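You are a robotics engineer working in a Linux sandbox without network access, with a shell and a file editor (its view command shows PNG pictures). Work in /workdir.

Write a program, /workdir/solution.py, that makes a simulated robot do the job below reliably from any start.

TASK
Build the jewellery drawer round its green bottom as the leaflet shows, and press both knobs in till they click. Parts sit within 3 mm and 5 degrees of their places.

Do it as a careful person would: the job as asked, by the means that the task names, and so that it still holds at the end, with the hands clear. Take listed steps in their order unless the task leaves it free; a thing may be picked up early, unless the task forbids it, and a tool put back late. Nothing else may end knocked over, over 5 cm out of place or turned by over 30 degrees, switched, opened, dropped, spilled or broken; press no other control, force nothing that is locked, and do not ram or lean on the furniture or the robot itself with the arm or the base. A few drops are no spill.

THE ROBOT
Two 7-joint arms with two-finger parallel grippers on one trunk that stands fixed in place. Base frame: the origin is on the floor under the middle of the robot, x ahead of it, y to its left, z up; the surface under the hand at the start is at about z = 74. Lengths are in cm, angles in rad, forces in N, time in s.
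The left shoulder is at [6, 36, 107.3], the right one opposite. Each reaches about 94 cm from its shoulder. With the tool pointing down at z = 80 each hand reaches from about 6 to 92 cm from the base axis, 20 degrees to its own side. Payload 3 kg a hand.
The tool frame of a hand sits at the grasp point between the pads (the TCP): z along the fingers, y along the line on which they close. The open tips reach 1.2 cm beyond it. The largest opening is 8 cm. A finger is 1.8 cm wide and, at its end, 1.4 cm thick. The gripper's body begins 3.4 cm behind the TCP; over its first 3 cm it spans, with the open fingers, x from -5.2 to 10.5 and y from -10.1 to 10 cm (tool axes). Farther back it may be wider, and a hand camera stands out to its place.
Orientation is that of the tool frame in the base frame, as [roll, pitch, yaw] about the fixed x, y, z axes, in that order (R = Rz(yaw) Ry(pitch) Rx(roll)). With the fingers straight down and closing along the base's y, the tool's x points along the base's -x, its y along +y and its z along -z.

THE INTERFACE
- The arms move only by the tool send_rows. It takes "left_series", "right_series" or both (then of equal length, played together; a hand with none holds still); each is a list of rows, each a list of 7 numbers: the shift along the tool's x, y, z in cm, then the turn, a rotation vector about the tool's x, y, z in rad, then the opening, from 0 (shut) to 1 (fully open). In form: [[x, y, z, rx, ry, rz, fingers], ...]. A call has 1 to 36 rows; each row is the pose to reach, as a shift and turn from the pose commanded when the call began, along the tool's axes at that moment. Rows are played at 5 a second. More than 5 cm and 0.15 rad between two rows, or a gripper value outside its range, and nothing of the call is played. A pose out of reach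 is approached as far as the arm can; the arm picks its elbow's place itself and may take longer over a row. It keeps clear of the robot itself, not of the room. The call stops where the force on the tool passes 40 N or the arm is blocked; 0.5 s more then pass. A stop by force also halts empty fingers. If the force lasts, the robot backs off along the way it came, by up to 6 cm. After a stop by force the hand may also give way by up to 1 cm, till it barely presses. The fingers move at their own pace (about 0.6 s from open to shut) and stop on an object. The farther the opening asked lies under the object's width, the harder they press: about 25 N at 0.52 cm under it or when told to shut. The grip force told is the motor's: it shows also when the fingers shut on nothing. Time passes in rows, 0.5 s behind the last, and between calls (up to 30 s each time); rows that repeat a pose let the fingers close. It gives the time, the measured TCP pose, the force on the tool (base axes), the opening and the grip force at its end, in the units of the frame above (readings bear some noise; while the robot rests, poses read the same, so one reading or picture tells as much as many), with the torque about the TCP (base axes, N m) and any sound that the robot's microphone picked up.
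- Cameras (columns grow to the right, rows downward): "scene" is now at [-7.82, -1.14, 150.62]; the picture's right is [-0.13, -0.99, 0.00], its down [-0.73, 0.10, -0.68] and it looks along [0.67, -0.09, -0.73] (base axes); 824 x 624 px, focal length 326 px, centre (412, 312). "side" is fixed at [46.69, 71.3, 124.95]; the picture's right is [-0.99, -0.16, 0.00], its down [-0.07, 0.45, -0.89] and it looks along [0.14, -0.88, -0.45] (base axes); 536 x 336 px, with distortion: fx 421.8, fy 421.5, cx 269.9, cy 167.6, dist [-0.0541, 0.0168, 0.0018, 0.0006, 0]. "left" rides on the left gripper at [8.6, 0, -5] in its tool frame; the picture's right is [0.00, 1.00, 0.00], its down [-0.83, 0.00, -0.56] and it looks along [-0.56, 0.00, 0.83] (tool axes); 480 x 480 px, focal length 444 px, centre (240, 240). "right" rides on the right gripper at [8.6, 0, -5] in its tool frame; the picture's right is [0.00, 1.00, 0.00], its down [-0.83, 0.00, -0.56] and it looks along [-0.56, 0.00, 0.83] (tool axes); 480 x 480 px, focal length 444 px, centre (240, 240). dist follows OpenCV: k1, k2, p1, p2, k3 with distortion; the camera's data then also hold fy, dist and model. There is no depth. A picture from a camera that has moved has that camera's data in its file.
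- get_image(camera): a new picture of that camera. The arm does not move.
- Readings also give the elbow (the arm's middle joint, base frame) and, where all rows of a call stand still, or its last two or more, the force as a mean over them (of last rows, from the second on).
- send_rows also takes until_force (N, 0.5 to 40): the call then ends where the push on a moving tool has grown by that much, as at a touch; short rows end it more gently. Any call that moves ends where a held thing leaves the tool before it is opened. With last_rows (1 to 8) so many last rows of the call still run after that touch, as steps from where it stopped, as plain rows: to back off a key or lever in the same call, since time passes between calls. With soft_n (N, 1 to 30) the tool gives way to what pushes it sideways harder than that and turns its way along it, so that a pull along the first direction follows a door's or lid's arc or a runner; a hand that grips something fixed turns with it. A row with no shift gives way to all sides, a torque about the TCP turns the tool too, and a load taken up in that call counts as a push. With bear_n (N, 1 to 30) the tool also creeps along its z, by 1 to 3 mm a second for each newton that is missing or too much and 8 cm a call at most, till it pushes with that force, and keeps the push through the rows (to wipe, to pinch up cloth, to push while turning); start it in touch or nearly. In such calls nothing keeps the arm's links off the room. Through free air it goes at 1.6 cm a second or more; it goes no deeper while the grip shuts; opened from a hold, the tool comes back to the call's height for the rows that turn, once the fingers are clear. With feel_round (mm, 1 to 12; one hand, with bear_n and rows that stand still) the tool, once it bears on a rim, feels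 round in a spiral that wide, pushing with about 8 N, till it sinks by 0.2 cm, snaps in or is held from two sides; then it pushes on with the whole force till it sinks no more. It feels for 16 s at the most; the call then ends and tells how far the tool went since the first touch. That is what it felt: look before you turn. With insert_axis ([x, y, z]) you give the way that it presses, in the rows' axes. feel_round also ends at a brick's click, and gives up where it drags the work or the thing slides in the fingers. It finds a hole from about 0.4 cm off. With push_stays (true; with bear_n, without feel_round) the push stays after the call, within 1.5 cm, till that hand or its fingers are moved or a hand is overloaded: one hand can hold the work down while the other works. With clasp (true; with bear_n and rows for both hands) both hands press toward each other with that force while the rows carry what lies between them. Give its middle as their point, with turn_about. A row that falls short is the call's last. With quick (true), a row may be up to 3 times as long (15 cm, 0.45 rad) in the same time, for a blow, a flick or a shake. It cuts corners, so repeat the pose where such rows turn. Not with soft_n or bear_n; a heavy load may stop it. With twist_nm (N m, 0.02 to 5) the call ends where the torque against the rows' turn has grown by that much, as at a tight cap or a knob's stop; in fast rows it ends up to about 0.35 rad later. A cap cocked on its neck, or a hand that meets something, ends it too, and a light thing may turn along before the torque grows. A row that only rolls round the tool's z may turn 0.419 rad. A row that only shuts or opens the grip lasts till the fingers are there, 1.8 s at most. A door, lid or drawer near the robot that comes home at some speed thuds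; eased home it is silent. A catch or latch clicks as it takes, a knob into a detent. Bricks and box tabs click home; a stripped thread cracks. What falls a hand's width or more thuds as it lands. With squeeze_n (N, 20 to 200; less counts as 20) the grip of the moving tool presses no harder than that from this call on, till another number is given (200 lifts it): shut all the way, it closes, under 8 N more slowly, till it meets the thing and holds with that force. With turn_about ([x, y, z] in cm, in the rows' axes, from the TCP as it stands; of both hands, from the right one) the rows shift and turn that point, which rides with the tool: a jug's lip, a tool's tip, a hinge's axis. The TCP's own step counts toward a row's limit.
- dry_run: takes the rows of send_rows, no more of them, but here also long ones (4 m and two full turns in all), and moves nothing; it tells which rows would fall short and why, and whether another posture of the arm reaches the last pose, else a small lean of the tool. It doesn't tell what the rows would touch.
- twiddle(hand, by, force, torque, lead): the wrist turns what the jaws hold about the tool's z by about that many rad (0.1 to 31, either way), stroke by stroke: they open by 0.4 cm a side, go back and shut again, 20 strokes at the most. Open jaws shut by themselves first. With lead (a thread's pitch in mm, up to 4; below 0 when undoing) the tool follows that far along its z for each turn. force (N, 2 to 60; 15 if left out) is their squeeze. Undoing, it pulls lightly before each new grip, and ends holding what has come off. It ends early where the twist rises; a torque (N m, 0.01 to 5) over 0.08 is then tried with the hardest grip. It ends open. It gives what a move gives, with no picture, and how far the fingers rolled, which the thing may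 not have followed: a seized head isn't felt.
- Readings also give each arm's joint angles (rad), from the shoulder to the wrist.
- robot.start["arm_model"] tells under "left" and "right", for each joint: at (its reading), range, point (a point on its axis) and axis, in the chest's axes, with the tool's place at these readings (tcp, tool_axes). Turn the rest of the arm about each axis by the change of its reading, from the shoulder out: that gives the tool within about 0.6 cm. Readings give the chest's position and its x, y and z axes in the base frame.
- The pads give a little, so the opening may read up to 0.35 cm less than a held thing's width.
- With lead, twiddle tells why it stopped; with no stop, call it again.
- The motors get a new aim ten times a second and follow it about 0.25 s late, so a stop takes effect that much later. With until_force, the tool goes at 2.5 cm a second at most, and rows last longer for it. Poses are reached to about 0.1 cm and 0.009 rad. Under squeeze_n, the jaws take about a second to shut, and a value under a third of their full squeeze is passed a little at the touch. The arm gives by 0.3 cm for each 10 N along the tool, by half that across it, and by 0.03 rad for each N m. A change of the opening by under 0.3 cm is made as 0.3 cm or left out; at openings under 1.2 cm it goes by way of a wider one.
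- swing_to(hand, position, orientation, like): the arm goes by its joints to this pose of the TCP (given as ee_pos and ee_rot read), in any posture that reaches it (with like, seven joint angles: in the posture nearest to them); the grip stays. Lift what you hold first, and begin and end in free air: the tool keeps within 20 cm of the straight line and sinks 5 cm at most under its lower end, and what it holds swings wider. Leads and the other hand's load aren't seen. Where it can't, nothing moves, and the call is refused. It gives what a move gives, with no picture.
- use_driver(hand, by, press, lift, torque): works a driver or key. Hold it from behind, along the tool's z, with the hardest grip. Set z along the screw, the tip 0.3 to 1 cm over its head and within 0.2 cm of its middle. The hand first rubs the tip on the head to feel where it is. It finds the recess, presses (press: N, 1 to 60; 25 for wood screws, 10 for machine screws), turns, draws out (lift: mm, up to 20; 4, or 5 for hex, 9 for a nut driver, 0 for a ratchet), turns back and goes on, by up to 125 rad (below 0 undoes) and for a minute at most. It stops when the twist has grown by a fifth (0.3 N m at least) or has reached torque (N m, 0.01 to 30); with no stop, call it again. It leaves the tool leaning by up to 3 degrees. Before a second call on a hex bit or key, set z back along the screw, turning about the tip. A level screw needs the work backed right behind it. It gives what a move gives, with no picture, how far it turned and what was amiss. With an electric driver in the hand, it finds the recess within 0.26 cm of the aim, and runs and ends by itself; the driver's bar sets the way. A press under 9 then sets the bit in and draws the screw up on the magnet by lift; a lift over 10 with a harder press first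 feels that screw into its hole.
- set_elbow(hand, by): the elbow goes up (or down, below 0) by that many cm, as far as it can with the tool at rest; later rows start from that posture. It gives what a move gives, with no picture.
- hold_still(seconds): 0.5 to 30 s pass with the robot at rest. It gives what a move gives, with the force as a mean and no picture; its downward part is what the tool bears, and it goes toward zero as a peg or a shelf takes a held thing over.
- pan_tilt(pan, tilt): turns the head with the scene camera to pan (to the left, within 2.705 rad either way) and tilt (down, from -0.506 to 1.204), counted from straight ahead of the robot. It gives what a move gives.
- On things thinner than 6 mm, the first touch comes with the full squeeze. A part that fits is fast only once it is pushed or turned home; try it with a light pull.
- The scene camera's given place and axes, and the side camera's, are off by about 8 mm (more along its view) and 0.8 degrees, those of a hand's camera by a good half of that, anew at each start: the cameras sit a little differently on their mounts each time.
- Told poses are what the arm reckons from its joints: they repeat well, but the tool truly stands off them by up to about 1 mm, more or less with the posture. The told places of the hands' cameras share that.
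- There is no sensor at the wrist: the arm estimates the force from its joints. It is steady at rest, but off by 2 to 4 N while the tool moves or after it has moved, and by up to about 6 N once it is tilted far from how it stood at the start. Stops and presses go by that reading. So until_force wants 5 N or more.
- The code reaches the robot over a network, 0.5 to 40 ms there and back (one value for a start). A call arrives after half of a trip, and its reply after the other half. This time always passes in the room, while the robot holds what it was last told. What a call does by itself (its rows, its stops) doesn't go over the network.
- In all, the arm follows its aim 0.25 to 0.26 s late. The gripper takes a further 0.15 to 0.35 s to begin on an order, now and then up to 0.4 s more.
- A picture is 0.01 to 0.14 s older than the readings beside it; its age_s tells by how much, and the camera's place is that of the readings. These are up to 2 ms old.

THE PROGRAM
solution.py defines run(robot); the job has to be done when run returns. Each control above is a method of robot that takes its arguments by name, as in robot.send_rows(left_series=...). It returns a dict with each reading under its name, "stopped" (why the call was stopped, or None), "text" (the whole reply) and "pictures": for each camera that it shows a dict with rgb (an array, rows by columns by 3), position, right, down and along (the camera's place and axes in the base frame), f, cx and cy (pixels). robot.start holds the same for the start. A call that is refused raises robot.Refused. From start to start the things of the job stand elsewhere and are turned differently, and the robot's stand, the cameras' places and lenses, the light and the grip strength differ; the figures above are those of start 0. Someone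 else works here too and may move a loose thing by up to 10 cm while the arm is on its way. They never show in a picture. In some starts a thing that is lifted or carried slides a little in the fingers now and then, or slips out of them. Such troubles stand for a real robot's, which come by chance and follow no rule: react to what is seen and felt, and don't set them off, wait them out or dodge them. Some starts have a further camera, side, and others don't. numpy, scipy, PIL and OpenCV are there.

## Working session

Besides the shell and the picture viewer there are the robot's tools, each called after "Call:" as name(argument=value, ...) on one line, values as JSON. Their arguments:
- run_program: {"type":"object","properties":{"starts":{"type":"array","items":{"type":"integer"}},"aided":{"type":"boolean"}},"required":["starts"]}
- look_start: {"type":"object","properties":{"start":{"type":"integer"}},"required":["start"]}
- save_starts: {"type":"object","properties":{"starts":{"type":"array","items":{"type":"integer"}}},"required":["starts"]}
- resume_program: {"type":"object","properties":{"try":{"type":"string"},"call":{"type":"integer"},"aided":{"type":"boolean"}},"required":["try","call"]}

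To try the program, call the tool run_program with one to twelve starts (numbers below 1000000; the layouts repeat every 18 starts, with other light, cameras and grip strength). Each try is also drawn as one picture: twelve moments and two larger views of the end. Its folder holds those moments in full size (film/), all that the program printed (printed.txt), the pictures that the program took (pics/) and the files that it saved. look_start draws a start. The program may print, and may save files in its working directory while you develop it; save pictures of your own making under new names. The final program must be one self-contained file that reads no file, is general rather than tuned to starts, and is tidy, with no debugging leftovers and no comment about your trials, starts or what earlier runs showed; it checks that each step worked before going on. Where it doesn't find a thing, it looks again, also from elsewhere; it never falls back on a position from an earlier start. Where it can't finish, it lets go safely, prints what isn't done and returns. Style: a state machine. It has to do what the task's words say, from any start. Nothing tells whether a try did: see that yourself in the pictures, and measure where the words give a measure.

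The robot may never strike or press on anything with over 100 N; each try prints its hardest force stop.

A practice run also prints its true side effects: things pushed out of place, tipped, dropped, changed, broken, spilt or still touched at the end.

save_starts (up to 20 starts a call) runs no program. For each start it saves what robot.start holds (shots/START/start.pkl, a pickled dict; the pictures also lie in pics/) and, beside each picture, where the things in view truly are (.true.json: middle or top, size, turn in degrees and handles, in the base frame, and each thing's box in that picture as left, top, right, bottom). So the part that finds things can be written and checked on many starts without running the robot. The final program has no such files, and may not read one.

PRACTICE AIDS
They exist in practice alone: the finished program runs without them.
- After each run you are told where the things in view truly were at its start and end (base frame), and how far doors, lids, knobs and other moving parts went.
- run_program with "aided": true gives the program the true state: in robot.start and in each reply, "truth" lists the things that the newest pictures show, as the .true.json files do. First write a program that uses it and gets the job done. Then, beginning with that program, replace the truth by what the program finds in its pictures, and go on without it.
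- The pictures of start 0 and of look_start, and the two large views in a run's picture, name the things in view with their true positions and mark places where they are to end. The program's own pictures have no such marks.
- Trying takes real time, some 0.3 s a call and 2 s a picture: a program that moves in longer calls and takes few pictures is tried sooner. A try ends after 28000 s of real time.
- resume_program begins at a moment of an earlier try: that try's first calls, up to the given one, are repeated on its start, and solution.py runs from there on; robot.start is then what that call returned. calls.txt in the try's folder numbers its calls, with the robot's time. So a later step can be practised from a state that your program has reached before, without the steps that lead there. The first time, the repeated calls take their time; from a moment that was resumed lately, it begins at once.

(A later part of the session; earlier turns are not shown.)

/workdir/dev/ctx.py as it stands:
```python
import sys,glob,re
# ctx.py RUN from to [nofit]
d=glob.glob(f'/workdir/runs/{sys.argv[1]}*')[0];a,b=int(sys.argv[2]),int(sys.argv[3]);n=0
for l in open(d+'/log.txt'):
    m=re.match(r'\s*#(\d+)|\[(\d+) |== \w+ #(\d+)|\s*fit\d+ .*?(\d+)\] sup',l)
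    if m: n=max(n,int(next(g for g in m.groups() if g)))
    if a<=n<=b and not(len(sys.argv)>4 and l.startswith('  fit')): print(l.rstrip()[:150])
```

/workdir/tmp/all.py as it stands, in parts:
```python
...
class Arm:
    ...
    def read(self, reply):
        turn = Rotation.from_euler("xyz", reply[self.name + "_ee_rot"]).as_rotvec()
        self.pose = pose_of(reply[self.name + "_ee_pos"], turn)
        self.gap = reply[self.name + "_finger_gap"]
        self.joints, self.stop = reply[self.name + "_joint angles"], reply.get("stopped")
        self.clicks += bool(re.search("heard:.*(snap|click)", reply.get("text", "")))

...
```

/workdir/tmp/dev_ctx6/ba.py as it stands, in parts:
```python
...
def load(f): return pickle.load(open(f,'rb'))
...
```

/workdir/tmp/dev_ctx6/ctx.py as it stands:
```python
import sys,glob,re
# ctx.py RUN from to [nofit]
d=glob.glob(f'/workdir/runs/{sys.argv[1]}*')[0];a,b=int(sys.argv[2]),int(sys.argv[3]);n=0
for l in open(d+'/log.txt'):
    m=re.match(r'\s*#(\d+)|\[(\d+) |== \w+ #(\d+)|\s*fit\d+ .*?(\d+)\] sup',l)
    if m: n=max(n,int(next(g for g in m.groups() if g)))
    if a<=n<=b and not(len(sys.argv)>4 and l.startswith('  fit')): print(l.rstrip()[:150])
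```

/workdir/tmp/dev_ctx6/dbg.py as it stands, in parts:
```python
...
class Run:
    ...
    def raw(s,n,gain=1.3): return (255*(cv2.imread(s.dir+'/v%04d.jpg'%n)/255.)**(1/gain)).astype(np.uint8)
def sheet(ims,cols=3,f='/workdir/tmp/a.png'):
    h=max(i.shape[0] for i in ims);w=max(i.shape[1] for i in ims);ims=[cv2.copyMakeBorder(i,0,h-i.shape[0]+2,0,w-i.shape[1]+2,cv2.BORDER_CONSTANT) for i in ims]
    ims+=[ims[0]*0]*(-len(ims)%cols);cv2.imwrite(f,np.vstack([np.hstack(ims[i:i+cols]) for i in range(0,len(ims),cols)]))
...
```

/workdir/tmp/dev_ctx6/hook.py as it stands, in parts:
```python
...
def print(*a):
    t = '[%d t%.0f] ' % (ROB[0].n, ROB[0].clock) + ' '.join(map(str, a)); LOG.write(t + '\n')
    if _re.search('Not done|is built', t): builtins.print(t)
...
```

```bash
cd /workdir && python3 dev/ctx.py 021_start38 576 586 | cut -c1-170; python3 dev/ctx.py 021_start46 578 588 | cut -c1-170; python3 dev/ctx.py 021_start40 726 749 | cut -c1-170;  python3 dev/ctx.py 021_start47 478 488 | cut -c1-170; grep -n -B8 -A6 "40 N\|passed\|force on" runs/021_start41/log.txt | cut -c1-220 | head -40
```

```text
  fit463 14 [574, 576] sup 0.63/0.53 n 3822 [ 0.03 -0.02 -0.06] [-0.    -0.     0.001]
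  fit464 face [574, 576] sup 0.73/0.64 n 530 [-0.   -0.   -0.01] [-0.     0.     0.002]
  fit465 left side [574, 576] sup 0.69/0.60 n 383 [-0.01  0.07 -0.03] [-0.    -0.     0.007]
  fit466 right side [574, 576] sup 0.73/0.71 n 398 [-0.01 -0.06 -0.02] [-0.     0.    -0.005]
  fit467 end [574, 576] sup 0.89/0.84 n 441 [-0.01 -0.01  0.01] [-0.     0.    -0.002]
  fit468 roll [574, 576] sup 0.60/0.31 n 134 [0.02 0.02 0.01] [-0.     0.     0.004]
  fit469 roll [574, 576] sup 0.68/0.42 n 136 [ 0.1  -0.05 -0.02] [-0.     0.    -0.001]
  fit470 roll [574, 576] sup 0.68/0.43 n 133 [ 0.03  0.03 -0.  ] [-0.     0.     0.003]
  fit471 pillow [574, 576] sup 0.65/0.62 n 318 [ 0.01 -0.19 -0.04] [-0.     0.    -0.005]
  fit472 cover [574, 576] sup 0.76/0.73 n 398 [-0.02  0.   -0.05] [-0.  0. -0.]
  fit473 cover [574, 576] sup 0.84/0.80 n 271 [-0.    0.04 -0.  ] [-0.     0.    -0.002]
  fit474 cover [574, 576] sup 0.85/0.80 n 273 [-0.    0.   -0.03] [-0.007  0.006  0.001]
  fit475 cover [574, 576] sup 0.85/0.88 n 271 [-0.  0. -0.] [-0.001  0.003  0.   ]
  fit476 cover [574, 576] sup 0.85/0.80 n 271 [-0. -0. -0.] [-0.  0.  0.]
  fit477 cover [574, 576] sup 0.85/0.80 n 271 [-0. -0. -0.] [-0.  0.  0.]
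  FLAW back cover: off [-0.04 -0.01 -0.  ] turned -0.002 support 0.84 free 0.85 rise 0.02 proud None
== plan #576
== pick #577 ('knob', 'right', None, 'lean 0.85', 'width 1.3 open 2.7', '')
  #578 t736 r n29  p[ 61.19 -40.93  83.66] F[2. 1. 1.] gap7.99
  #579 t738 r n5  p[ 61.14 -40.94  81.12] F[2. 0. 1.] gap7.99
  fit478 knob [580] sup 0.75/0.66 n 107 [-0.02  0.06  0.03] [-0. -0.  0.]
  #581 t740 r n8  p[ 57.97 -37.83  77.27] F[ 2. -1.  2.] gap2.70
  fit479 knob [580, 582] sup 0.78/0.76 n 208 [-0.01 -0.01  0.03] [-0.    -0.     0.003]
  #583 t741 r n3  p[ 57.45 -37.3   76.65] F[2. 1. 2.] gap2.70
  #584 t743 r n9 until=8 p[ 56.48 -36.29  75.51] F[2. 0. 2.] gap2.70 stopped in row 9: TOUCH
  #585 t745 r n4  p[ 58.09 -37.92  77.43] F[ 2. -0.  1.] gap2.70
[585 t745] pick: the knob is not free for the fingers
== plan #585
== search #585
  fit613 14 [576, 578] sup 0.61/0.53 n 3704 [0.05 0.02 0.04] [-0. -0.  0.]
  fit614 face [576, 578] sup 0.70/0.60 n 523 [-0.03 -0.01 -0.04] [-0.  0.  0.]
  fit615 left side [576, 578] sup 0.65/0.57 n 353 [ 0.02  0.03 -0.01] [-0.     0.     0.003]
  fit616 right side [576, 578] sup 0.61/0.57 n 392 [ 0.02 -0.06 -0.02] [-0.     0.    -0.002]
  fit617 end [576, 578] sup 0.82/0.75 n 439 [-0.02  0.02 -0.04] [-0.     0.    -0.001]
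  fit618 roll [576, 578] sup 0.74/0.38 n 98 [0.06 0.06 0.  ] [-0.     0.     0.004]
  fit619 roll [576, 578] sup 0.72/0.38 n 100 [ 0.1   0.03 -0.  ] [-0.     0.     0.005]
  fit620 roll [576, 578] sup 0.55/0.27 n 107 [-0.03 -0.02  0.01] [-0.    -0.     0.003]
  fit621 pillow [576, 578] sup 0.57/0.53 n 277 [ 0.04 -0.19  0.02] [0.    0.    0.002]
  fit622 cover [576, 578] sup 0.72/0.70 n 395 [-0.02  0.    0.  ] [-0.     0.     0.001]
  fit623 cover [576, 578] sup 0.79/0.73 n 274 [ 0.01 -0.03 -0.  ] [-0.    -0.    -0.004]
  fit624 cover [576, 578] sup 0.79/0.73 n 270 [-0. -0. -0.] [-0.002 -0.005  0.   ]
  fit625 cover [576, 578] sup 0.79/0.82 n 271 [ 0. -0. -0.] [-0.001 -0.    -0.   ]
  fit626 cover [576, 578] sup 0.79/0.72 n 271 [-0.  0.  0.] [-0. -0. -0.]
  fit627 cover [576, 578] sup 0.79/0.73 n 271 [-0. -0. -0.] [ 0. -0.  0.]
  FLAW back cover: off [0.03 0.01 0.  ] turned -0.004 support 0.79 free 0.79 rise 0.02 proud None
== plan #578
== pick #579 ('knob', 'right', None, 'lean 0.85', 'width 1.3 open 2.7', '')
  #580 t730 r n9  p[ 44.12 -15.04  83.75] F[0. 1. 1.] gap7.97
  #581 t731 r n5  p[ 44.18 -15.02  81.17] F[ 0. -1.  1.] gap7.97
  fit628 knob [582] sup 0.65/0.51 n 107 [ 0.08  0.01 -0.  ] [-0.     0.    -0.011]
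  #583 t733 r n8  p[ 48.64 -14.86  77.32] F[-1. -0.  0.] gap2.69
  fit629 knob [582, 584] sup 0.71/0.67 n 208 [-0.04 -0.02  0.09] [ 0.     0.    -0.002]
  #585 t734 r n3  p[ 49.35 -14.79  76.69] F[-1.  1.  2.] gap2.69
  #586 t737 r n9 until=8 p[ 50.74 -14.73  75.53] F[-1. -1.  1.] gap2.66 stopped in row 9: TOUCH
  #587 t738 r n4  p[ 48.47 -14.83  77.41] F[1. 0. 0.] gap2.69
[587 t738] pick: the knob is not free for the fingers
== plan #587
== search #587
  #726 t876 r n2  p[58.6   4.42 80.1 ] F[-1.  1. -0.] gap1.25
== lower #726
  #727 t877 r n5 until=7 p[58.64  4.41 79.43] F[-1.  1. -0.] gap1.25
  #728 t879 r n5 until=7 p[58.68  4.49 79.17] F[-1.  0.  2.] gap1.25 stopped in row 5: TOUCH
  fit938 knob [729] sup 0.64/0.31 n 71 [0. 0. 0.] [-0.  0. -0.]
  fit939 knob [729] sup 0.64/0.31 n 71 [0.   0.   0.01] [-0.003  0.    -0.   ]
  fit940 knob [729] sup 0.64/0.32 n 74 [ 0.01  0.01 -0.  ] [-0.002  0.    -0.   ]
== snap_in #729
  #730 t883 r n21 until=20 p[58.75  4.57 78.64] F[0. 1. 2.] gap1.27 stopped in row 17: TOUCH heard: snap
== let_go #730
  #731 t885 r n6  p[58.68  4.46 78.61] F[1. 1. 2.] gap1.77
  #732 t886 r n5  p[58.73  4.48 81.05] F[-1.  0. -1.] gap1.77
== check #732
  #735 t887 r n2  p[58.68  4.44 83.69] F[-1.  1. -1.] gap1.77
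  #736 t889 r n9  p[60.33  7.31 94.4 ] F[-1.  0.  2.] gap8.00
  #738 t892 r n12  p[59.32  0.01 94.02] F[-1. -0. -1.] gap8.00
  fit941 15 [737, 739] sup 0.59/0.56 n 3916 [ 0.05  0.01 -0.05] [-0. -0.  0.]
  fit942 face [737, 739] sup 0.71/0.66 n 499 [-0.05 -0.02 -0.05] [0. 0. 0.]
  fit943 left side [737, 739] sup 0.73/0.62 n 366 [ 0.   -0.01 -0.02] [-0.    -0.     0.004]
  fit944 right side [737, 739] sup 0.78/0.67 n 380 [-0.05 -0.02 -0.04] [0.    0.    0.004]
  fit945 end [737, 739] sup 0.84/0.77 n 466 [ 0.02  0.05 -0.04] [ 0.     0.    -0.002]
  fit946 roll [737, 739] sup 0.61/0.46 n 141 [0.03 0.04 0.02] [0.    0.    0.005]
  fit947 roll [737, 739] sup 0.57/0.44 n 125 [ 0.04  0.05 -0.01] [-0.    -0.     0.009]
  fit948 roll [737, 739] sup 0.64/0.49 n 169 [ 0.05 -0.01 -0.01] [0.    0.    0.004]
  fit949 pillow [737, 739] sup 0.54/0.50 n 349 [ 0.01 -0.13 -0.04] [-0.    -0.     0.003]
  fit950 cover [737, 739] sup 0.74/0.72 n 256 [-0.09  0.08 -0.03] [-0.     0.     0.006]
  fit951 cover [737, 739] sup 0.66/0.62 n 342 [ 0.04  0.04 -0.03] [-0.     0.    -0.004]
  fit952 knob [737, 739] sup 0.71/0.68 n 167 [-0.1   0.08 -0.  ] [-0.    -0.    -0.009]
  fit953 knob [737, 739] sup 0.74/0.70 n 167 [ 0.01 -0.02 -0.03] [-0.048 -0.02  -0.   ]
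  fit954 knob [737, 739] sup 0.74/0.69 n 173 [ 0.   -0.   -0.01] [-0.011 -0.002 -0.001]
  fit955 knob [737, 739] sup 0.74/0.71 n 158 [-0.   -0.01  0.01] [0.004 0.012 0.024]
  fit956 knob [737, 739] sup 0.73/0.68 n 166 [ 0.  0. -0.] [-0.    -0.004  0.024]
  FLAW front knob: off [-0.08 -0.1  -0.  ] turned 0.007 support 0.71 free 0.73 rise 0.01 proud None
== plan #739
== pick #740 ('knob', 'right', None, 'lean 0.00', 'width 1.3 open 2.7', '')
  #741 t896 r n11  p[ 46.64 -31.7   84.51] F[-0.  0. -0.] gap8.00
  fit957 knob [742] sup 0.85/0.84 n 116 [-0.03  0.04 -0.06] [-0.    -0.     0.005]
  #743 t898 r n8  p[ 46.6  -31.68  78.66] F[-2. -1.  1.] gap2.73
  fit958 knob [742, 744] sup 0.80/0.78 n 234 [ 0.01 -0.01 -0.03] [-0.    -0.    -0.004]
  #745 t900 r n3  p[ 46.6  -31.68  77.69] F[-2.  0.  0.] gap2.73
  #746 t902 r n9 until=8 p[ 46.6  -31.72  75.49] F[-1. -0.  0.] gap2.73
  #747 t904 r n6 squee=60 p[ 46.59 -31.72  75.49] F[-0.  0.  0.] gap0.00
  #748 t906 r n6  p[ 46.59 -31.72  75.49] F[-1.  0.  0.] gap2.70
[748 t906] pick: the knob is not in the fingers, which have shut to 0.0 cm
== plan #748
== search #748
== pick #478 ('roll', 'right', 'front roll', 'lean 0.00', 'width 5.7 open 7.1', '')
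  #479 t609 r n13  p[ 45.36 -31.6   86.47] F[-0.  2.  2.] gap8.01
  fit494 roll [480] sup 0.85/0.83 n 118 [-0.   -0.   -0.06] [-0.    -0.     0.001]
  #481 t611 r n8  p[ 45.32 -31.58  80.7 ] F[-2. -0.  1.] gap7.21
  fit495 roll [480, 482] sup 0.83/0.80 n 236 [-0.02  0.   -0.09] [-0.    -0.     0.001]
  #483 t612 r n3  p[ 45.31 -31.58  79.73] F[-2.  0.  1.] gap7.21
  #484 t613 r n2  p[ 45.3  -31.58  79.74] F[-2.  0.  1.] gap7.21
  #485 t614 r n2  p[ 45.37 -31.69  79.72] F[-1.  0.  0.] gap7.21
  #486 t616 r n9 until=8 p[ 45.45 -31.65  77.89] F[ 0.  2. -1.] gap7.21 stopped in row 9: TOUCH
  #487 t618 r n4  p[ 45.41 -31.68  80.79] F[-3. -0.  2.] gap7.21
[487 t618] pick: the roll is not free for the fingers
== plan #487
== search #487
1088-  #638 t809 r n3  p[ 53.65 -13.15  83.3 ] F[-2.  1.  0.] gap7.99  
1089-  fit551 knob [639] sup 0.66/0.61 n 95 [ 0.   -0.02 -0.02] [-0.     0.     0.053]
1090-  #640 t811 r n8  p[ 53.46 -10.4   78.2 ] F[-2. -1.  1.] gap3.24  
1091-  fit552 knob [639, 641] sup 0.63/0.58 n 158 [ 0.03  0.02 -0.03] [-0.     0.    -0.042]
1092-  #642 t812 r n3  p[53.39 -9.91 77.4 ] F[-4. -1.  1.] gap3.24  
1093-  #643 t813 r n2  p[53.36 -9.78 77.38] F[-1. -0.  1.] gap3.24  
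1094-  #644 t814 r n2  p[53.47 -9.81 77.38] F[-1.  0.  1.] gap3.24  
1095-  #645 t816 r n9 until=8 p[53.37 -8.74 75.55] F[-1. -0.  4.] gap3.22  
1096:  #646 t818 r n6 squee=60 p[53.37 -8.77 75.53] F[-2. -0.  0.] gap1.79 stopped in row 1: the force on the tool passed its limit at 40 N (the readings are from after the stop) 
1097-  fit553 knob [647] sup 0.66/0.35 n 74 [0.04 0.03 0.06] [-0. -0.  0.]
1098-  fit554 knob [647] sup 0.68/0.35 n 74 [-0.    0.    0.06] [0.009 0.001 0.   ]
1099-  fit555 knob [647] sup 0.67/0.34 n 74 [ 0.   -0.01  0.  ] [-0.004 -0.001 -0.   ]
1100-  #648 t819 r n4  p[53.36 -8.79 76.69] F[-2.  0. -1.] gap1.79  
1101-== set_down #648 
1102-  fit556 knob [649] sup 0.70/0.25 n 58 [-0.01 -0.   -0.02] [-0.  0.  0.]
```

```bash
cd /workdir && export OMP_NUM_THREADS=1 OPENBLAS_NUM_THREADS=1 && python3 -c "
import pickle
s=pickle.load(open('shots/0/start.pkl','rb'))
print([j['range'] for j in s['arm_model']['right']['joints']] if 'joints' in s['arm_model']['right'] else s['arm_model']['right'])"; python3 dev/ctx.py 021_start40 345 438 nofit | cut -c1-150 | grep -v " n2  p"
```

```text
{'at': [-0.18937, -0.16458, 0.0089, 2.3164, 0.0014, 0.9903, -0.18291], 'range': [[-2.86234, 2.86234], [-1.72788, 1.72788], [-2.86234, 2.86234], [0.10472, 3.03687], [-2.86234, 2.86234], [-0.57596, 3.12414], [-3.64774, 2.07694]], 'point': [[6.0, -36.0, 0.0], [6.0, -36.0, 0.0], [0.91, -35.02, 31.17], [8.92, -36.49, 32.52], [44.95, -43.09, 18.35], [44.95, -43.09, 18.35], [53.6, -44.68, 7.65]], 'axis': [[0.0, 0.0, 1.0], [0.1883, 0.9821, 0.0], [-0.161, 0.0309, 0.9865], [0.1797, 0.9837, -0.0015], [0.8222, -0.151, -0.5488], [0.1805, 0.9836, -0.0002], [-0.0004, -0.0002, -1.0]], 'slides': [False, False, False, False, False, False, False], 'tcp': [53.6, -44.68, -2.35], 'tool_axes': [[-1.0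, -0.0014, 0.0004], [-0.0014, 1.0, -0.0002], [-0.0004, -0.0002, -1.0]]}
  #345 t415 l n9  p[61.63 32.89 85.69] F[-2. -1. -0.] gap7.95
  #347 t418 l n8  p[61.27 32.9  79.83] F[-2. -0.  1.] gap2.00
  #349 t419 l n3  p[61.38 32.9  78.84] F[-2. -1.  2.] gap2.00
  #351 t422 l n9 until=8 p[61.3  32.99 76.64] F[-1.  1.  0.] gap2.00
  #352 t424 l n6 squee=60 p[61.3  32.99 76.64] F[-1.  1.  0.] gap0.55
  #354 t425 l n4  p[61.29 32.96 77.84] F[-2.  1. -1.] gap0.55
== approach #354
  #355 t427 l n4  p[61.29 33.   83.68] F[-2. -0.  0.] gap0.55
  #356 t430 l n13  p[59.87  1.5  86.95] F[-2. -1.  0.] gap0.55
== align #357
  #358 t432 l n8  p[59.89  1.55 82.87] F[-2. -1.  1.] gap0.55
== lower #363
  #364 t438 l n8 until=7 p[60.12  1.51 81.42] F[-1. -0.  2.] gap0.55
  #366 t440 l n7 until=7 p[60.07  1.48 80.32] F[-1. -1.  2.] gap0.55
  #368 t442 l n8 until=7 p[59.95  1.56 79.39] F[-2.  1.  0.] gap0.55
  #370 t444 l n7 until=7 p[59.95  1.48 78.43] F[-2. -1.  2.] gap0.55
[371 t444] the short divider has moved 0.56 cm in the fingers
[371 t444] the short divider is caught 1.47 cm over its seat
  #372 t447 l n11  p[59.94  1.5  82.58] F[-2. -0. -0.] gap0.55
== align #372
  #373 t448 l n3  p[59.94  1.52 82.79] F[-2.  0. -0.] gap0.55
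== lower #375
  #376 t452 l n8 until=7 p[60.16  1.53 81.36] F[-1. -1.  1.] gap0.55
  #378 t454 l n7 until=7 p[60.09  1.44 80.48] F[-1. -0.  3.] gap0.55
[379 t454] the short divider has moved 0.76 cm in the fingers
[379 t454] the short divider is caught 3.78 cm over its seat
  #380 t455 l n5  p[60.02  1.47 82.21] F[-2.  0.  0.] gap0.55
== align #380
  #381 t457 l n5  p[59.93  1.34 82.86] F[-1. -1.  0.] gap0.55
== lower #387
  #388 t464 l n8 until=7 p[60.2   1.42 81.41] F[-1.  1.  1.] gap0.55
  #390 t466 l n7 until=7 p[59.99  1.43 80.41] F[-2. -1.  1.] gap0.55
  #392 t468 l n7 until=7 p[59.98  1.41 79.38] F[-0. -0.  1.] gap0.55
  #394 t470 l n7 until=7 p[59.98  1.42 78.44] F[-0. -0.  0.] gap0.55
[395 t470] the short divider has moved 0.53 cm in the fingers
[395 t470] the short divider is caught 1.47 cm over its seat
  #396 t473 l n11  p[59.98  1.4  82.55] F[-2.  0. -0.] gap0.55
== align #396
  #397 t474 l n3  p[59.95  1.54 82.88] F[-1.  0.  1.] gap0.55
== lower #399
  #400 t477 l n8 until=7 p[60.21  1.55 81.44] F[-0. -0.  1.] gap0.55
  #402 t479 l n7 until=7 p[60.1   1.56 80.54] F[-1. -0.  4.] gap0.55
[403 t479] the short divider has moved 0.80 cm in the fingers
[403 t479] the short divider is caught 3.83 cm over its seat
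  #404 t481 l n5  p[59.99  1.62 82.16] F[-2. -0.  0.] gap0.55
== align #404
  #405 t482 l n5  p[60.    1.48 82.85] F[-2. -0.  0.] gap0.55
== lower #410
  #411 t488 l n8 until=7 p[60.31  1.49 81.38] F[-3. -1.  0.] gap0.55
  #413 t490 l n7 until=7 p[60.27  1.48 80.4 ] F[-0.  1. -0.] gap0.55
  #415 t493 l n8 until=7 p[60.07  1.49 79.34] F[-0. -0.  0.] gap0.55
  #417 t495 l n7 until=7 p[60.09  1.5  78.44] F[-1.  0.  1.] gap0.55
[418 t495] the short divider has moved 0.55 cm in the fingers
[418 t495] the short divider is caught 1.46 cm over its seat
  #419 t497 l n11  p[60.06  1.5  82.59] F[-2. -1.  0.] gap0.55
== align #419
  #420 t498 l n3  p[59.85  1.48 82.89] F[-1. -1. -0.] gap0.55
[421 t498] the short divider has moved 0.97 cm in the fingers
  #422 t500 l n4  p[59.79  1.44 82.22] F[-1.  1.  0.] gap0.55
== lower #426
  #427 t506 l n8 until=7 p[60.06  1.54 81.18] F[-2.  1.  1.] gap0.55
  #429 t508 l n7 until=7 p[60.    1.47 80.19] F[-1. -1.  1.] gap0.55
  #431 t510 l n8 until=7 p[59.85  1.52 79.22] F[-0. -0.  1.] gap0.55
  #433 t512 l n7 until=7 p[59.86  1.52 78.28] F[-1. -0.  1.] gap0.55
  #435 t514 l n7 until=7 p[59.89  1.43 78.  ] F[-1. -1.  1.] gap0.55 stopped in row 6: TOUCH
[436 t514] the short divider is caught 1.30 cm over its seat
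  #437 t517 l n11  p[59.84  1.47 82.25] F[-2.  0.  1.] gap0.55
[437 t517] lower: the short divider does not go in
== put_back #437
== set_down #437
```

```bash
cd /workdir && cat dev/p1_shapes.py | sed -n 150,402p
```

```text
        for (first, limit1, hull1), (second, limit2, hull2) in itertools.combinations(faces, 2):
            if abs(first @ second) > 0.998:
                continue
            tangent = unit(np.cross(first, second))
            dual = np.linalg.inv([first, second, tangent])
            origin = dual @ [limit1, limit2, 0]
            starts, ends = zip(*[hull.span(origin, tangent, 1e-4) for hull in (hull1, hull2)])
            length = min(ends) - max(starts)
            if length < 0.1:
                continue
            count = int(max(np.ceil(length / spacing), min(4, length / 0.09)))
            points = origin + np.outer(max(starts) + length * (np.arange(count) + 0.5) / count, tangent)
            filled = self.contains(points[:, None] + 0.008 * unit(quarters @ dual.T[:2]))
            for point, fill in zip(points, filled):
                if fill.sum() in (1, 3):
                    ridge = fill.sum() == 1
                    signs = -quarters[fill.argmax()] if ridge else quarters[fill.argmin()]
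                    normals = [signs[0] * first, signs[1] * second]
                    bevel = self.bevel * (hull1 is hull2 is self.solids[0])
                    rows.append([point, tangent, *normals, *np.multiply(normals, bevel)])
        return np.array(rows)

    def tints(self):
        """For each edge, the lowest and highest hues that the surface beside it may have."""
        painted = np.min([solid.distance(self.edges[:, 0]) for solid in self.painted], axis=0) < 0.01
        return np.where(painted[:, None], np.ravel(TINTS[self.colour], "F"), np.ravel(TINTS["wood"], "F"))


def make_face():
    cuts = [box(9.7, (0.4, 1), (-1, 0.55))]
    for side in (-1, 1):
        cuts += [facing(dovetail(0.66, 0.98, 0.72, high=5.02), 9.8 * side, 0.8, np.pi),
                 facing(dovetail(0.64, 0.88, 0.52, high=5.02), 5.8 * side, -0.8, 0)]
        cuts += [facing(cut, 3.2 * side, 0.8, np.pi) for cut in GROOVE]
    return Shape([box(11.3, 0.8, (0, 5))], cuts, "brown", 0.08)


def make_side(inward):
    turn = inward * np.pi / 2
    cuts = [box((0.1 * inward, inward), (-7.0, 5.62), (-1, 0.55)),
            facing(dovetail(0.64, 0.88, 0.52, high=5.02), 0.5 * inward, 5.7, turn)]
    cuts += [facing(cut, 0.5 * inward, -0.7, turn) for cut in GROOVE]
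    tail = facing(dovetail(0.6, 0.96, 0.75), 0, -6.55, np.pi)
    return Shape([box(0.5, (-6.55, 7.3), (0, 5)), tail], cuts, "wood", 0.06)


def make_end():
    cuts = [box(9.3, (-1, -0.1), (-1, 0.55))]
    cuts += [facing(cut, u, -0.5, 0) for u in (-3.2, 3.2) for cut in GROOVE]
    tails = [facing(dovetail(0.6, 0.86, 0.55), 9.25 * side, 0, -side * np.pi / 2) for side in (-1, 1)]
    return Shape([box(9.25, 0.5, (0, 5))] + tails, cuts, "wood", 0.06)


def make_roll():
    arch = [(0.9 * np.cos(a), 1.8 + 0.9 * np.sin(a)) for a in np.linspace(0, np.pi, 9)]
    section = arch + [(-0.9, 0), (0.9, 0)]
    return Shape([Hull([(x, y, z) for x in (-2.85, 2.85) for y, z in section])], colour="red")


def make_pillow():
    rounded = [(ring(0.7 * np.cos(a), 0.6, 1.75), 2.95 + 0.7 * np.sin(a)) for a in (0, 0.45, 0.9, 1.35)]
    cushion = loft((ring(0.7, 0.6, 1.75), 0.3), *rounded)
    return Shape([cushion, box(2.85, 2.75, (0, 0.4))], colour="red", painted=[cushion])


def make_bottom():
    felt = box(9.25, 5.85, (0.4, 0.52))
    return Shape([felt, box(9.65, 6.25, (0, 0.5))], colour="green", painted=[felt])


def make_leaflet():
    def prism(*section):
        return Hull([(x, y, z) for x in (-21.2, 21.2) for y, z in section])
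    return Shape([prism((0, 0), (15.2, 26.4), (26, 0))], colour="white",
                 painted=[prism((0, 0), (4, 7), (4, 0))])


def make_pull():
    outline = [(side * x, y) for side in (-1, 1) for x, y in ((0.6, -1), (0.8, -0.6), (0.3, 0.5))]
    tail = facing(dovetail(0.6, 0.84, 0.5, low=0, high=4.2), 0, 0.5, 0)
    return Shape([loft((outline, 0), (outline, 4.2)), tail])


def make_fingers(gap):
    """The fingers in the tool frame, two solids each."""
    def section(side, half, thick, depth):
        return [(x, side * (gap / 2 + y)) for x in (-half, half) for y in (0, thick)], depth
    return [loft(*[section(side, *size) for size in sizes]) for side in (-1, 1)
            for sizes in ([(0.65, 1.4, 1.15), (0.9, 1.4, 0.85), (0.9, 1.4, -0.6)],
                          [(0.9, 1.4, -0.55), (1.05, 2.5, -2.2), (1.05, 2.6, -3.4)])]


def wire(solids, spacing):
    """Points along all lines between the corners of each solid."""
    lines = [np.linspace(a, b, 2 + int(norm(b - a) / spacing))
             for solid in solids for a, b in itertools.combinations(solid.corners, 2)]
    points = np.vstack(lines)
    return points[np.unique(np.rint(points * 2 / spacing), axis=0, return_index=True)[1]]


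PALM = [Hull([(s * x, y, -h) for s in (-1, 1) for x, h in ((1.85, 3.4), (2.3, 4.5), (2.3, 10.5))
              for y in (-10.2, 10.2)]),
        Hull([(x, y, -h) for x, h in ((9.4, 4.9), (10.6, 6.5), (7, 4.9), (2, 6), (2, 9), (9, 8.5))
              for y in (-1.4, 1.4)]),
        box((-5.2, -2), 1.6, (-8, -4.5))]
WRIST = [box(4.5, 4.5, (-14, -10)), box(6, 6, (-28, -14))]


@functools.lru_cache(maxsize=None)
def hand_points(gap):
    """Points all over the hand in the tool frame, and the room that each of them needs."""
    groups = [wire(make_fingers(gap), 0.35), wire(PALM, 0.9), wire(WRIST, 2.5)]
    return np.vstack(groups), np.repeat([0.08, 0.35, 1.0], [len(group) for group in groups])


GROOVE = [box(0.34, (-0.1, 0.33), (0.3, 5.1))]
SHAPES = {
    "bottom": make_bottom(),
    "face": make_face(),
    "left side": make_side(1),
    "right side": make_side(-1),
    "end": make_end(),
    "long divider": Shape([box(9.6, 0.3, (0, 2.5))],
                          [box((u - 0.34, u + 0.34), 1, (1.25, 3)) for u in (-3.2, 3.2)], "orange", 0.05),
    "short divider": Shape([box(0.3, 6.2, (0, 2.5))], [box(1, 0.34, (-1, 1.25))], "orange", 0.05),
    "roll": make_roll(),
    "pillow": make_pillow(),
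    "cover": Shape([box(3.3, 2.75, (0.6, 1.0)), box(2.825, 2.725, (0, 0.7))], [turned((0.65, -1), (0.65, 2))]),
    "knob": Shape([turned((1.05, 0.76), (1.3, 0.98), (1.3, 1.87)), turned((1.05, 0.6), (1.05, 0.78)),
                   turned((0.35, 0), (0.55, 0.1), (0.55, 0.62))], colour="black"),
    "pull": make_pull(),
    "stand": Shape([box(4, 1.5, (0, 1.15))],
                   [box((x - 0.37, x + 0.37), 0.37, (0.3, 2)) for x in (-2.5, 2.5)], "tan"),
    "leaflet": make_leaflet(),
}
LIKE_TURNED = {"bottom": 2, "long divider": 2, "short divider": 2, "roll": 2, "pillow": 2, "cover": 2, "knob": 8}
GYRATION = 6.2  # the mean radius at which the bottom rubs on the mat
HOLES = [shift(x, 0, 0.55) for x in (-2.5, 2.5)]  # where a knob sits in the stand
STANDING, RACKED = shift(z=TABLE), shift(z=TABLE + 0.3)
LYING = shift(z=TABLE + 0.65) @ spin(Y, np.pi / 2 + 0.025) @ shift(z=-1.425)


@dataclass(eq=False)
class Thing:
    """A steady thing rests flat at a known height; failures are the (arm, grip) pairs that did not work."""
    kind: str
    pose: np.ndarray
    shape: Shape = None
    steady: bool = True
    failures: list = field(default_factory=list)

    def __post_init__(self):
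        self.shape, self.home = self.shape or SHAPES[self.kind], self.pose

    @property
    def middle(self):
        return carry(self.pose, self.shape.middle)

    @property
    def upright(self):
        return self.pose[2, 2] > 0.95

    @property
    def skin(self):
        return carry(self.pose, self.shape.skin)

    @property
    def corners(self):
        return carry(self.pose, self.shape.corners)

    def distance(self, points):
        return self.shape.distance(carry(inverse(self.pose), points))

    def overlap(self, other):
        """The share of this thing that lies inside another."""
        return np.mean(other.distance(carry(self.pose, self.shape.filling)) < 0)


def room(points, scene, margins=0.0):
    """The least distance from points to the things of a scene, less each point's margin."""
    least = 4.0
    margins = np.broadcast_to(margins, len(points))
    for thing in scene:
        local = carry(inverse(thing.pose), points)
        near = (abs(local - thing.shape.middle) - thing.shape.size / 2).max(1) - margins < least
        if near.any():
            least = min(least, (thing.shape.distance(local[near]) - margins[near]).min())
    return least


def surface(points, scene):
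    """The height of the table or of what stands on it, under each of the points."""
    heights = np.full(len(points), TABLE)
    for thing in scene:
        local = carry(inverse(thing.pose), points * [1, 1, 0])
        for solid in thing.shape.solids:
            enter, leave = solid.span(local, thing.pose[2, :3])
            heights = np.where(leave > enter, np.maximum(heights, leave), heights)
    return heights


def hand_room(tool, gap, scene):
    """How much room the hand has to spare at a pose; below zero it would touch something."""
    points, margins = hand_points(round(min(gap, 8), 1))
    points = carry(tool, points)
    return min(room(points, scene, margins), (points[:, 2] - margins).min() + 0.1 - TABLE)



def on_table(shape, pose):
    """The pose lowered till the shape meets the table, with its centroid over the origin."""
    x, y, _ = carry(pose, shape.centroid)
    return shift(-x, -y, TABLE - carry(pose, shape.corners)[:, 2].min()) @ pose


def tipping(shape, stance, way=None):
    """How far a shape on the table can be tilted, toward one side or toward any, and still fall back."""
    corners = carry(stance, shape.corners) - carry(stance, shape.centroid)
    rim = ConvexHull(corners[corners[:, 2] < corners[:, 2].min() + 0.04, :2], qhull_options="QJ").equations
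    share = 1 if way is None else np.maximum(rim[:, :2] @ way[:2], 1e-6)
    return np.arctan2((-rim[:, 2] / share).min(), -corners[:, 2].min())


@functools.lru_cache(maxsize=None)
def stances(kind):
    """The ways in which a kind of thing can come to rest on the table, the most upright first."""
    shape = SHAPES[kind]
    if kind in ("knob", "bottom"):
        return [LYING, on_table(shape, DOWN)] if kind == "knob" else [STANDING]
    found = [on_table(shape, STANDING)]
    for normal in sorted(Hull(shape.corners).normals, key=lambda normal: normal[2]):
        axis = np.cross(normal, -Z)
        stance = on_table(shape, spin(unit(axis) if norm(axis) > 1e-3 else X, np.arccos(np.clip(-normal[2], -1, 1))))
        alike = [stance[2, :3] * [sign, sign, 1] for sign in (1, -1)[:LIKE_TURNED.get(kind, 1)]]
        top_heavy = normal[2] > 0.9 and shape.size[2] > shape.size.min()
        if (tipping(shape, stance) > 0.11 and not top_heavy
                and max(up @ other[2, :3] for up in alike for other in found) < 0.99):
            found.append(stance)
    return found


def settled(shape, pose, scene):
    """The pose that a shape takes when it is let down on the table and on what stands there."""
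    points = wire(shape.solids, 0.6)
    for _ in range(2):
        centre = carry(pose, shape.centroid)
        levers = carry(pose, points) - centre
        above = centre[2] + levers[:, 2] - surface(centre + levers - 0.3 * unit(levers), scene)
        rise, slope_x, slope_y = linprog([1, 0, 0], -np.c_[np.ones(len(levers)), levers[:, :2]], above,
                                         bounds=[(None, None), (-0.5, 0.5), (-0.5, 0.5)]).x
        pose = nudged(pose, np.r_[0, 0, rise, np.arctan([slope_y, -slope_x]), 0], centre)
    return pose
```

```bash
cd /workdir && export OMP_NUM_THREADS=1 OPENBLAS_NUM_THREADS=1 && python3 - <<'E'
exec(open('dev/dbg.py').read())
R=Run('021_start40')
ns=[n for n in R.V if 335<n<500];print(ns)
sheet([R.raw(n) for n in (357,359,369,371,379,436)])
for n in (359,369,371,379,395,418,436):
    for t in R.V[n]['truth']:
        if 'divider' in t['name']: print(n,t['name'],t['centre'],t['yaw'],t['tilt'],t['foot_top_z'])
E
python3 dev/ctx.py 021_start40 438 500 nofit | cut -c1-150 | grep -v " n2  p" | tail -32
```

```text
[341, 343, 346, 348, 353, 357, 359, 365, 367, 369, 371, 374, 377, 379, 382, 389, 391, 393, 395, 398, 401, 403, 406, 412, 414, 416, 418, 421, 428, 430, 432, 434, 436, 438, 449, 451, 455, 457, 460, 462, 466, 470, 472, 478, 480, 482, 484, 486, 488, 495, 497]
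359 short divider [61.9, 1.6, 81.7] -90.0 3 [80.1, 83.3]
359 short divider [61.8, 8.0, 75.7] -90.0 0 [74.5, 77.0]
359 long divider [61.8, 4.8, 75.7] -89.0 0 [74.5, 77.0]
369 short divider [62.0, 1.6, 78.3] -90.0 0 [77.1, 79.6]
369 short divider [62.0, 8.0, 75.7] -90.0 0 [74.5, 77.0]
369 long divider [62.0, 4.8, 75.7] -89.0 0 [74.5, 77.0]
371 short divider [62.0, 1.5, 77.3] -90.0 0 [76.1, 78.6]
371 short divider [62.0, 8.0, 75.7] -90.0 0 [74.5, 77.0]
371 long divider [62.0, 4.8, 75.7] -89.0 0 [74.5, 77.0]
379 short divider [62.2, 1.5, 79.6] -90.0 6 [77.8, 81.5]
379 short divider [62.0, 8.0, 75.7] -90.0 0 [74.5, 77.0]
379 long divider [62.0, 4.8, 75.7] -89.0 0 [74.5, 77.0]
395 short divider [62.0, 1.5, 77.4] -90.0 1 [76.0, 78.7]
395 short divider [62.0, 7.9, 75.7] -90.0 0 [74.5, 77.0]
395 long divider [62.1, 4.7, 75.7] -89.0 0 [74.5, 77.0]
418 short divider [62.1, 1.6, 77.4] -90.0 1 [76.1, 78.8]
418 short divider [62.1, 7.9, 75.7] -90.0 0 [74.5, 77.0]
418 long divider [62.1, 4.7, 75.7] -89.0 0 [74.5, 77.0]
436 short divider [61.9, 1.5, 76.9] -90.0 1 [75.6, 78.3]
436 short divider [61.8, 7.9, 75.7] -90.0 0 [74.5, 77.0]
436 long divider [61.8, 4.7, 75.7] -90.0 0 [74.5, 77.0]
  #456 t541 l n16  p[59.68  3.75 94.68] F[-2. -2.  1.] gap7.97
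== plan #457
== pick #458 ('short divider', 'left', 'right divider', 'lean 0.00', 'width 0.6 open 2.0', '')
  #459 t548 l n33  p[64.69 32.96 85.65] F[-2.  0.  1.] gap7.97
  #461 t550 l n8  p[64.78 32.87 79.93] F[-1. -0.  1.] gap2.00
  #463 t552 l n3  p[64.78 32.95 78.89] F[-3.  1.  2.] gap2.00
  #464 t554 l n9 until=8 p[64.84 32.97 76.74] F[-2.  0.  0.] gap2.00
  #465 t556 l n6 squee=60 p[64.78 32.96 76.69] F[-1. -0.  1.] gap0.55
  #467 t558 l n4  p[64.77 32.98 77.85] F[-0. -1.  0.] gap0.55
== approach #467
  #468 t559 l n4  p[64.73 32.96 83.72] F[ 0.  0. -0.] gap0.55
  #469 t562 l n13  p[63.14  1.5  86.86] F[-2.  0.  1.] gap0.55
== align #470
  #471 t564 l n8  p[63.21  1.51 82.85] F[-1. -0.  1.] gap0.55
== lower #476
  #477 t570 l n8 until=7 p[63.05  1.45 81.41] F[ 0. -0.  1.] gap0.55
  #479 t572 l n7 until=7 p[63.16  1.49 80.38] F[-2.  0.  0.] gap0.55
  #481 t574 l n8 until=7 p[63.3   1.5  79.41] F[-2. -1.  1.] gap0.55
  #483 t576 l n7 until=7 p[63.27  1.49 78.46] F[-1. -0.  2.] gap0.55
  #485 t578 l n7 until=7 p[63.28  1.48 77.48] F[-2.  1.  1.] gap0.55
  #487 t580 l n7 until=7 p[63.31  1.48 76.92] F[-2.  1.  2.] gap0.55 stopped in row 7: TOUCH
== let_go #488
  #489 t582 l n6  p[63.31  1.47 76.92] F[-2.  1.  2.] gap1.05
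  #490 t584 l n7  p[63.3   1.5  80.57] F[-1. -1.  0.] gap1.05
== check #490
  #493 t586 l n3  p[63.31  1.53 83.73] F[-1. -1.  0.] gap1.05
  #494 t587 l n7  p[58.37  4.72 94.43] F[-3. -1.  2.] gap7.97
  #496 t590 l n8  p[65.99  2.21 94.1 ] F[-1. -1.  1.] gap7.97
  FLAW right divider: off [ 0.    0.05 -0.  ] turned 0.005 support 0.89 free 0.89 rise 0.03 proud None
== plan #497
== pick #498 ('roll', 'left', 'back roll', 'lean 0.00', 'width 1.8 open 3.2', '')
  #499 t593 l n11  p[47.92 -7.1  85.6 ] F[ 0. -0.  0.] gap7.97
```

View /workdir/tmp/a.png

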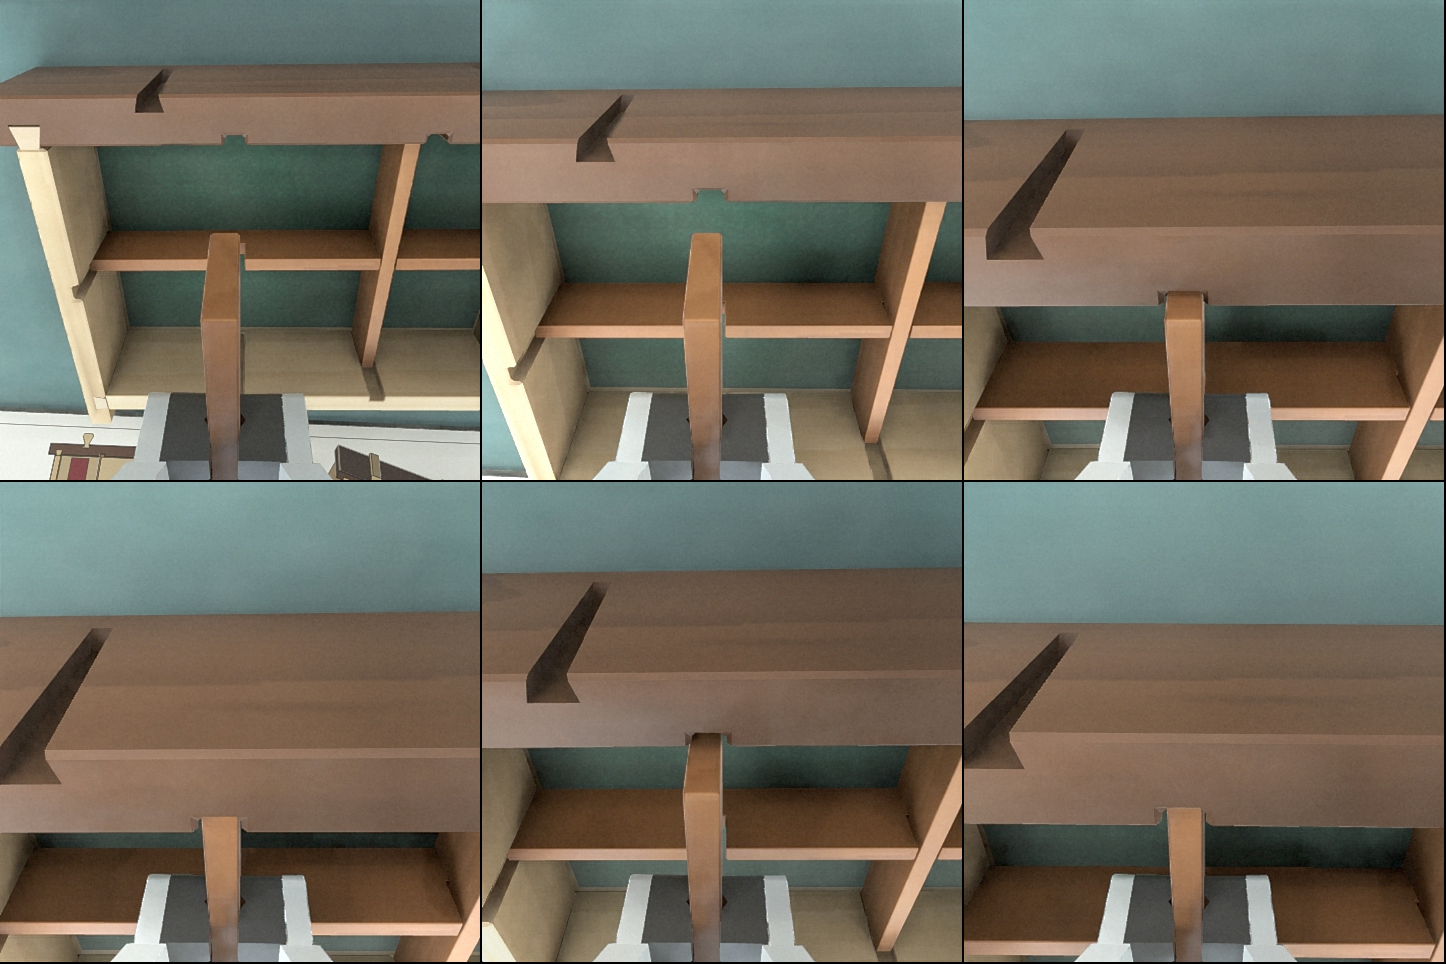

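```bash
cd /workdir && export OMP_NUM_THREADS=1 OPENBLAS_NUM_THREADS=1 && python3 dev/ctx.py 021_start40 369 371 | cut -c1-150 | tail -22; cat tmp/w1.py; cat dev/off.py | head -40
```

```text
  fit346 short divider [369] sup 0.75/0.34 n 38 [-0. -0. -0.] [-0. -0. -0.]
  #370 t444 l n7 until=7 p[59.95  1.48 78.43] F[-2. -1.  2.] gap0.55
  fit347 short divider [371] sup 0.68/0.00 n 25 [ 0.    0.01 -0.  ] [-0. -0. -0.]
  fit348 short divider [371] sup 0.42/0.00 n 20 [-0.  0.  0.] [-0.     0.001 -0.   ]
  fit349 short divider [371] sup 0.37/0.00 n 20 [-0.  0.  0.] [ 0.  0. -0.]
  fit350 short divider [371] sup 0.41/0.00 n 22 [-0.   -0.01 -0.  ] [0.    0.002 0.   ]
  fit351 short divider [371] sup 0.44/0.00 n 22 [-0.  0. -0.] [-0.     0.001  0.   ]
  fit352 short divider [371] sup 0.49/0.00 n 23 [-0.01 -0.01 -0.02] [0.    0.015 0.001]
  fit353 short divider [371] sup 0.61/0.00 n 25 [-0.01 -0.   -0.02] [0.    0.014 0.001]
  fit354 short divider [371] sup 0.67/0.00 n 25 [0.   0.01 0.  ] [-0.    -0.003 -0.   ]
  fit355 short divider [371] sup 0.67/0.29 n 32 [0.02 0.02 0.04] [-0.001 -0.033 -0.002]
  fit356 short divider [371] sup 0.58/0.12 n 34 [0.06 0.02 0.09] [-0.002 -0.072 -0.003]
  fit357 short divider [371] sup 0.47/0.03 n 26 [-0.02  0.01 -0.03] [-0.     0.021 -0.001]
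  fit358 short divider [371] sup 0.53/0.01 n 27 [-0.  0. -0.] [-0.     0.001 -0.   ]
  fit359 short divider [371] sup 0.37/0.00 n 17 [0.   0.01 0.  ] [-0.001 -0.001 -0.001]
  fit360 short divider [371] sup 0.37/0.00 n 18 [0. 0. 0.] [-0. -0. -0.]
  fit361 short divider [371] sup 0.60/0.00 n 30 [ 0.    0.01 -0.06] [-0.  0. -0.]
  fit362 short divider [371] sup 0.68/0.00 n 25 [ 0.    0.01 -0.05] [-0.     0.002 -0.   ]
[371 t444] the short divider has moved 0.56 cm in the fingers
[371 t444] the short divider is caught 1.47 cm over its seat
exec(open('/workdir/dev/dbg.py').read())
import builtins
NM={'face':'drawer face','left side':'drawer side','right side':'drawer side','end':'drawer end','roll':'ring roll','pillow':'watch pillow','cover':'small cover','pull':'drawer pull','knob':'ebony knob'}
def err(R,v,n,L):
    P=v.tool@L.seen;c=carry(P,L.thing.shape.middle);tilt=np.degrees(np.arccos(P[2,2].clip(-1,1)))
    T=[t for t in R.V[n]['truth'] if t['name']==NM.get(L.thing.kind,L.thing.kind)]
    if not T: return None
    t=min(T,key=lambda t:norm(np.array(t['centre'])-c))
    return norm(np.array(t['centre'])-c),tilt-t['tilt']
msgs=[]
def print(*a): msgs.append(' '.join(map(str,a)))
def replay(name,kinds=None,verbose=False):
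    R=Run(name);L=None;out=[];N=0
    for k,f in enumerate(R.F):
        if len(f['things'])!=1 or len(f['views'])!=1: continue
        s=norm(f['spread'].T);kind=f['things'][0][0]
        if kinds and kind not in kinds: continue
        n=f['views'][0]
        if f['state']=='pick' and np.allclose(np.sort(s[[0,1,3]]),[.04,.05,.08]):
            T,V,S,_=R.fit(k+2);v=V[0];v.load=v.fingers
            L=Load.__new__(Load);L.thing=T[0];L.size=T[0].shape.size.max();L.seen=inverse(v.tool)@T[0].pose
            L.seen,fit=L.measure(v,S,L.seen,.08,.08,.1/L.size);L.pose=L.first=L.seen;L.support=fit.support;L.count=fit.count;L.pinned=fit.weakest>.25
        elif L and L.thing.kind==kind and np.allclose(s[:2],.02,atol=1e-3):
            T,V,S,_=R.fit(k);v=V[0];v.load=v.fingers;msgs.clear();moved=L.watch(v,S);e=err(R,v,n,L);N+=1
            bad=e and e[0]<3 and (e[0]>.7 or abs(e[1])>2.2)
            if moved or bad or verbose: out.append('%s%d %s %s%s'%('!' if bad else '',n,kind[:7],msgs[0].split('moved ')[1][:4] if moved else '-',' e%.2f/%.0f'%e if e else ''))
    builtins.print(name,N,' | '.join(out),flush=True)
if __name__=='__main__':
    for r in sys.argv[1:]: replay(r)
import sys,pickle,glob,time,json
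import numpy as np,cv2
sys.path.insert(0,'/workdir/dev')
from mont import mont
import layouts
src=''.join(open(f).read() for f in sorted(glob.glob('/workdir/dev/p[0-9]*.py')))
exec(compile(src,'all','exec'))
open('/workdir/tmp/all.py','w').write(src)
np.set_printoptions(precision=3,suppress=True,linewidth=160)
class FA:
    def __init__(s,n): s.name=n;s.correction=np.eye(4);s.mat=np.log([87,116,117])
def mkview(d,arm):
    t=d['tool']
    if isinstance(t,tuple): T=np.eye(4);T[:3,:3]=t[1];T[:3,3]=t[0];t=T
    arm.pose=t;arm.gap=d.get('gap',8);return View(d,arm)
def survey(s,cal=True):
    f=glob.glob(f'/workdir/runs/*_start{s}/survey.pkl')[0]
    arms={n:FA(n) for n in('left','right')}
    V=[mkview(d,arms[d['hand']]) for d in pickle.load(open(f,'rb'))]
    if cal:
        c=f'/workdir/tmp/cal{s}.pkl'
        try:
            for n,m in pickle.load(open(c,'rb')).items(): arms[n].correction=m
        except FileNotFoundError:
            for a in arms.values(): calibrate(a,[v for v in V if v.arm is a])
            pickle.dump({n:a.correction for n,a in arms.items()},open(c,'wb'))
    return V,arms
STARTS=[0,19,20,22,24,25,28,29,31,33]
def truth(s):
    K={'lined drawer bottom':'bottom','drawer face':'face','drawer end':'end','ring roll':'roll','watch pillow':'pillow','small cover':'cover','drawer pull':'pull'}
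    T=layouts.things(s%18);out=[]
    ys=max(t['centre'][1] for t in T if t['name']=='drawer side')
    for t in T:
        k=K.get(t['name'],t['name'])
        if k=='drawer side': k='left side' if t['centre'][1]==ys else 'right side'
        if k in SHAPES: out.append(Thing(k,shift(*t['centre'][:2],t['foot_top_z'][0])@spin(Z,np.radians(t['yaw']))))
    e=[t for t in out if t.kind=='end'][0].pose[:3,3]
    out.append(Thing('stand',shift(e[0]+15.8,e[1]-29,74)@spin(Z,np.pi/2)))
    return out
def overlay(v,things,scene=(),k=2,crop=True,pad=25,gain=1.):
```

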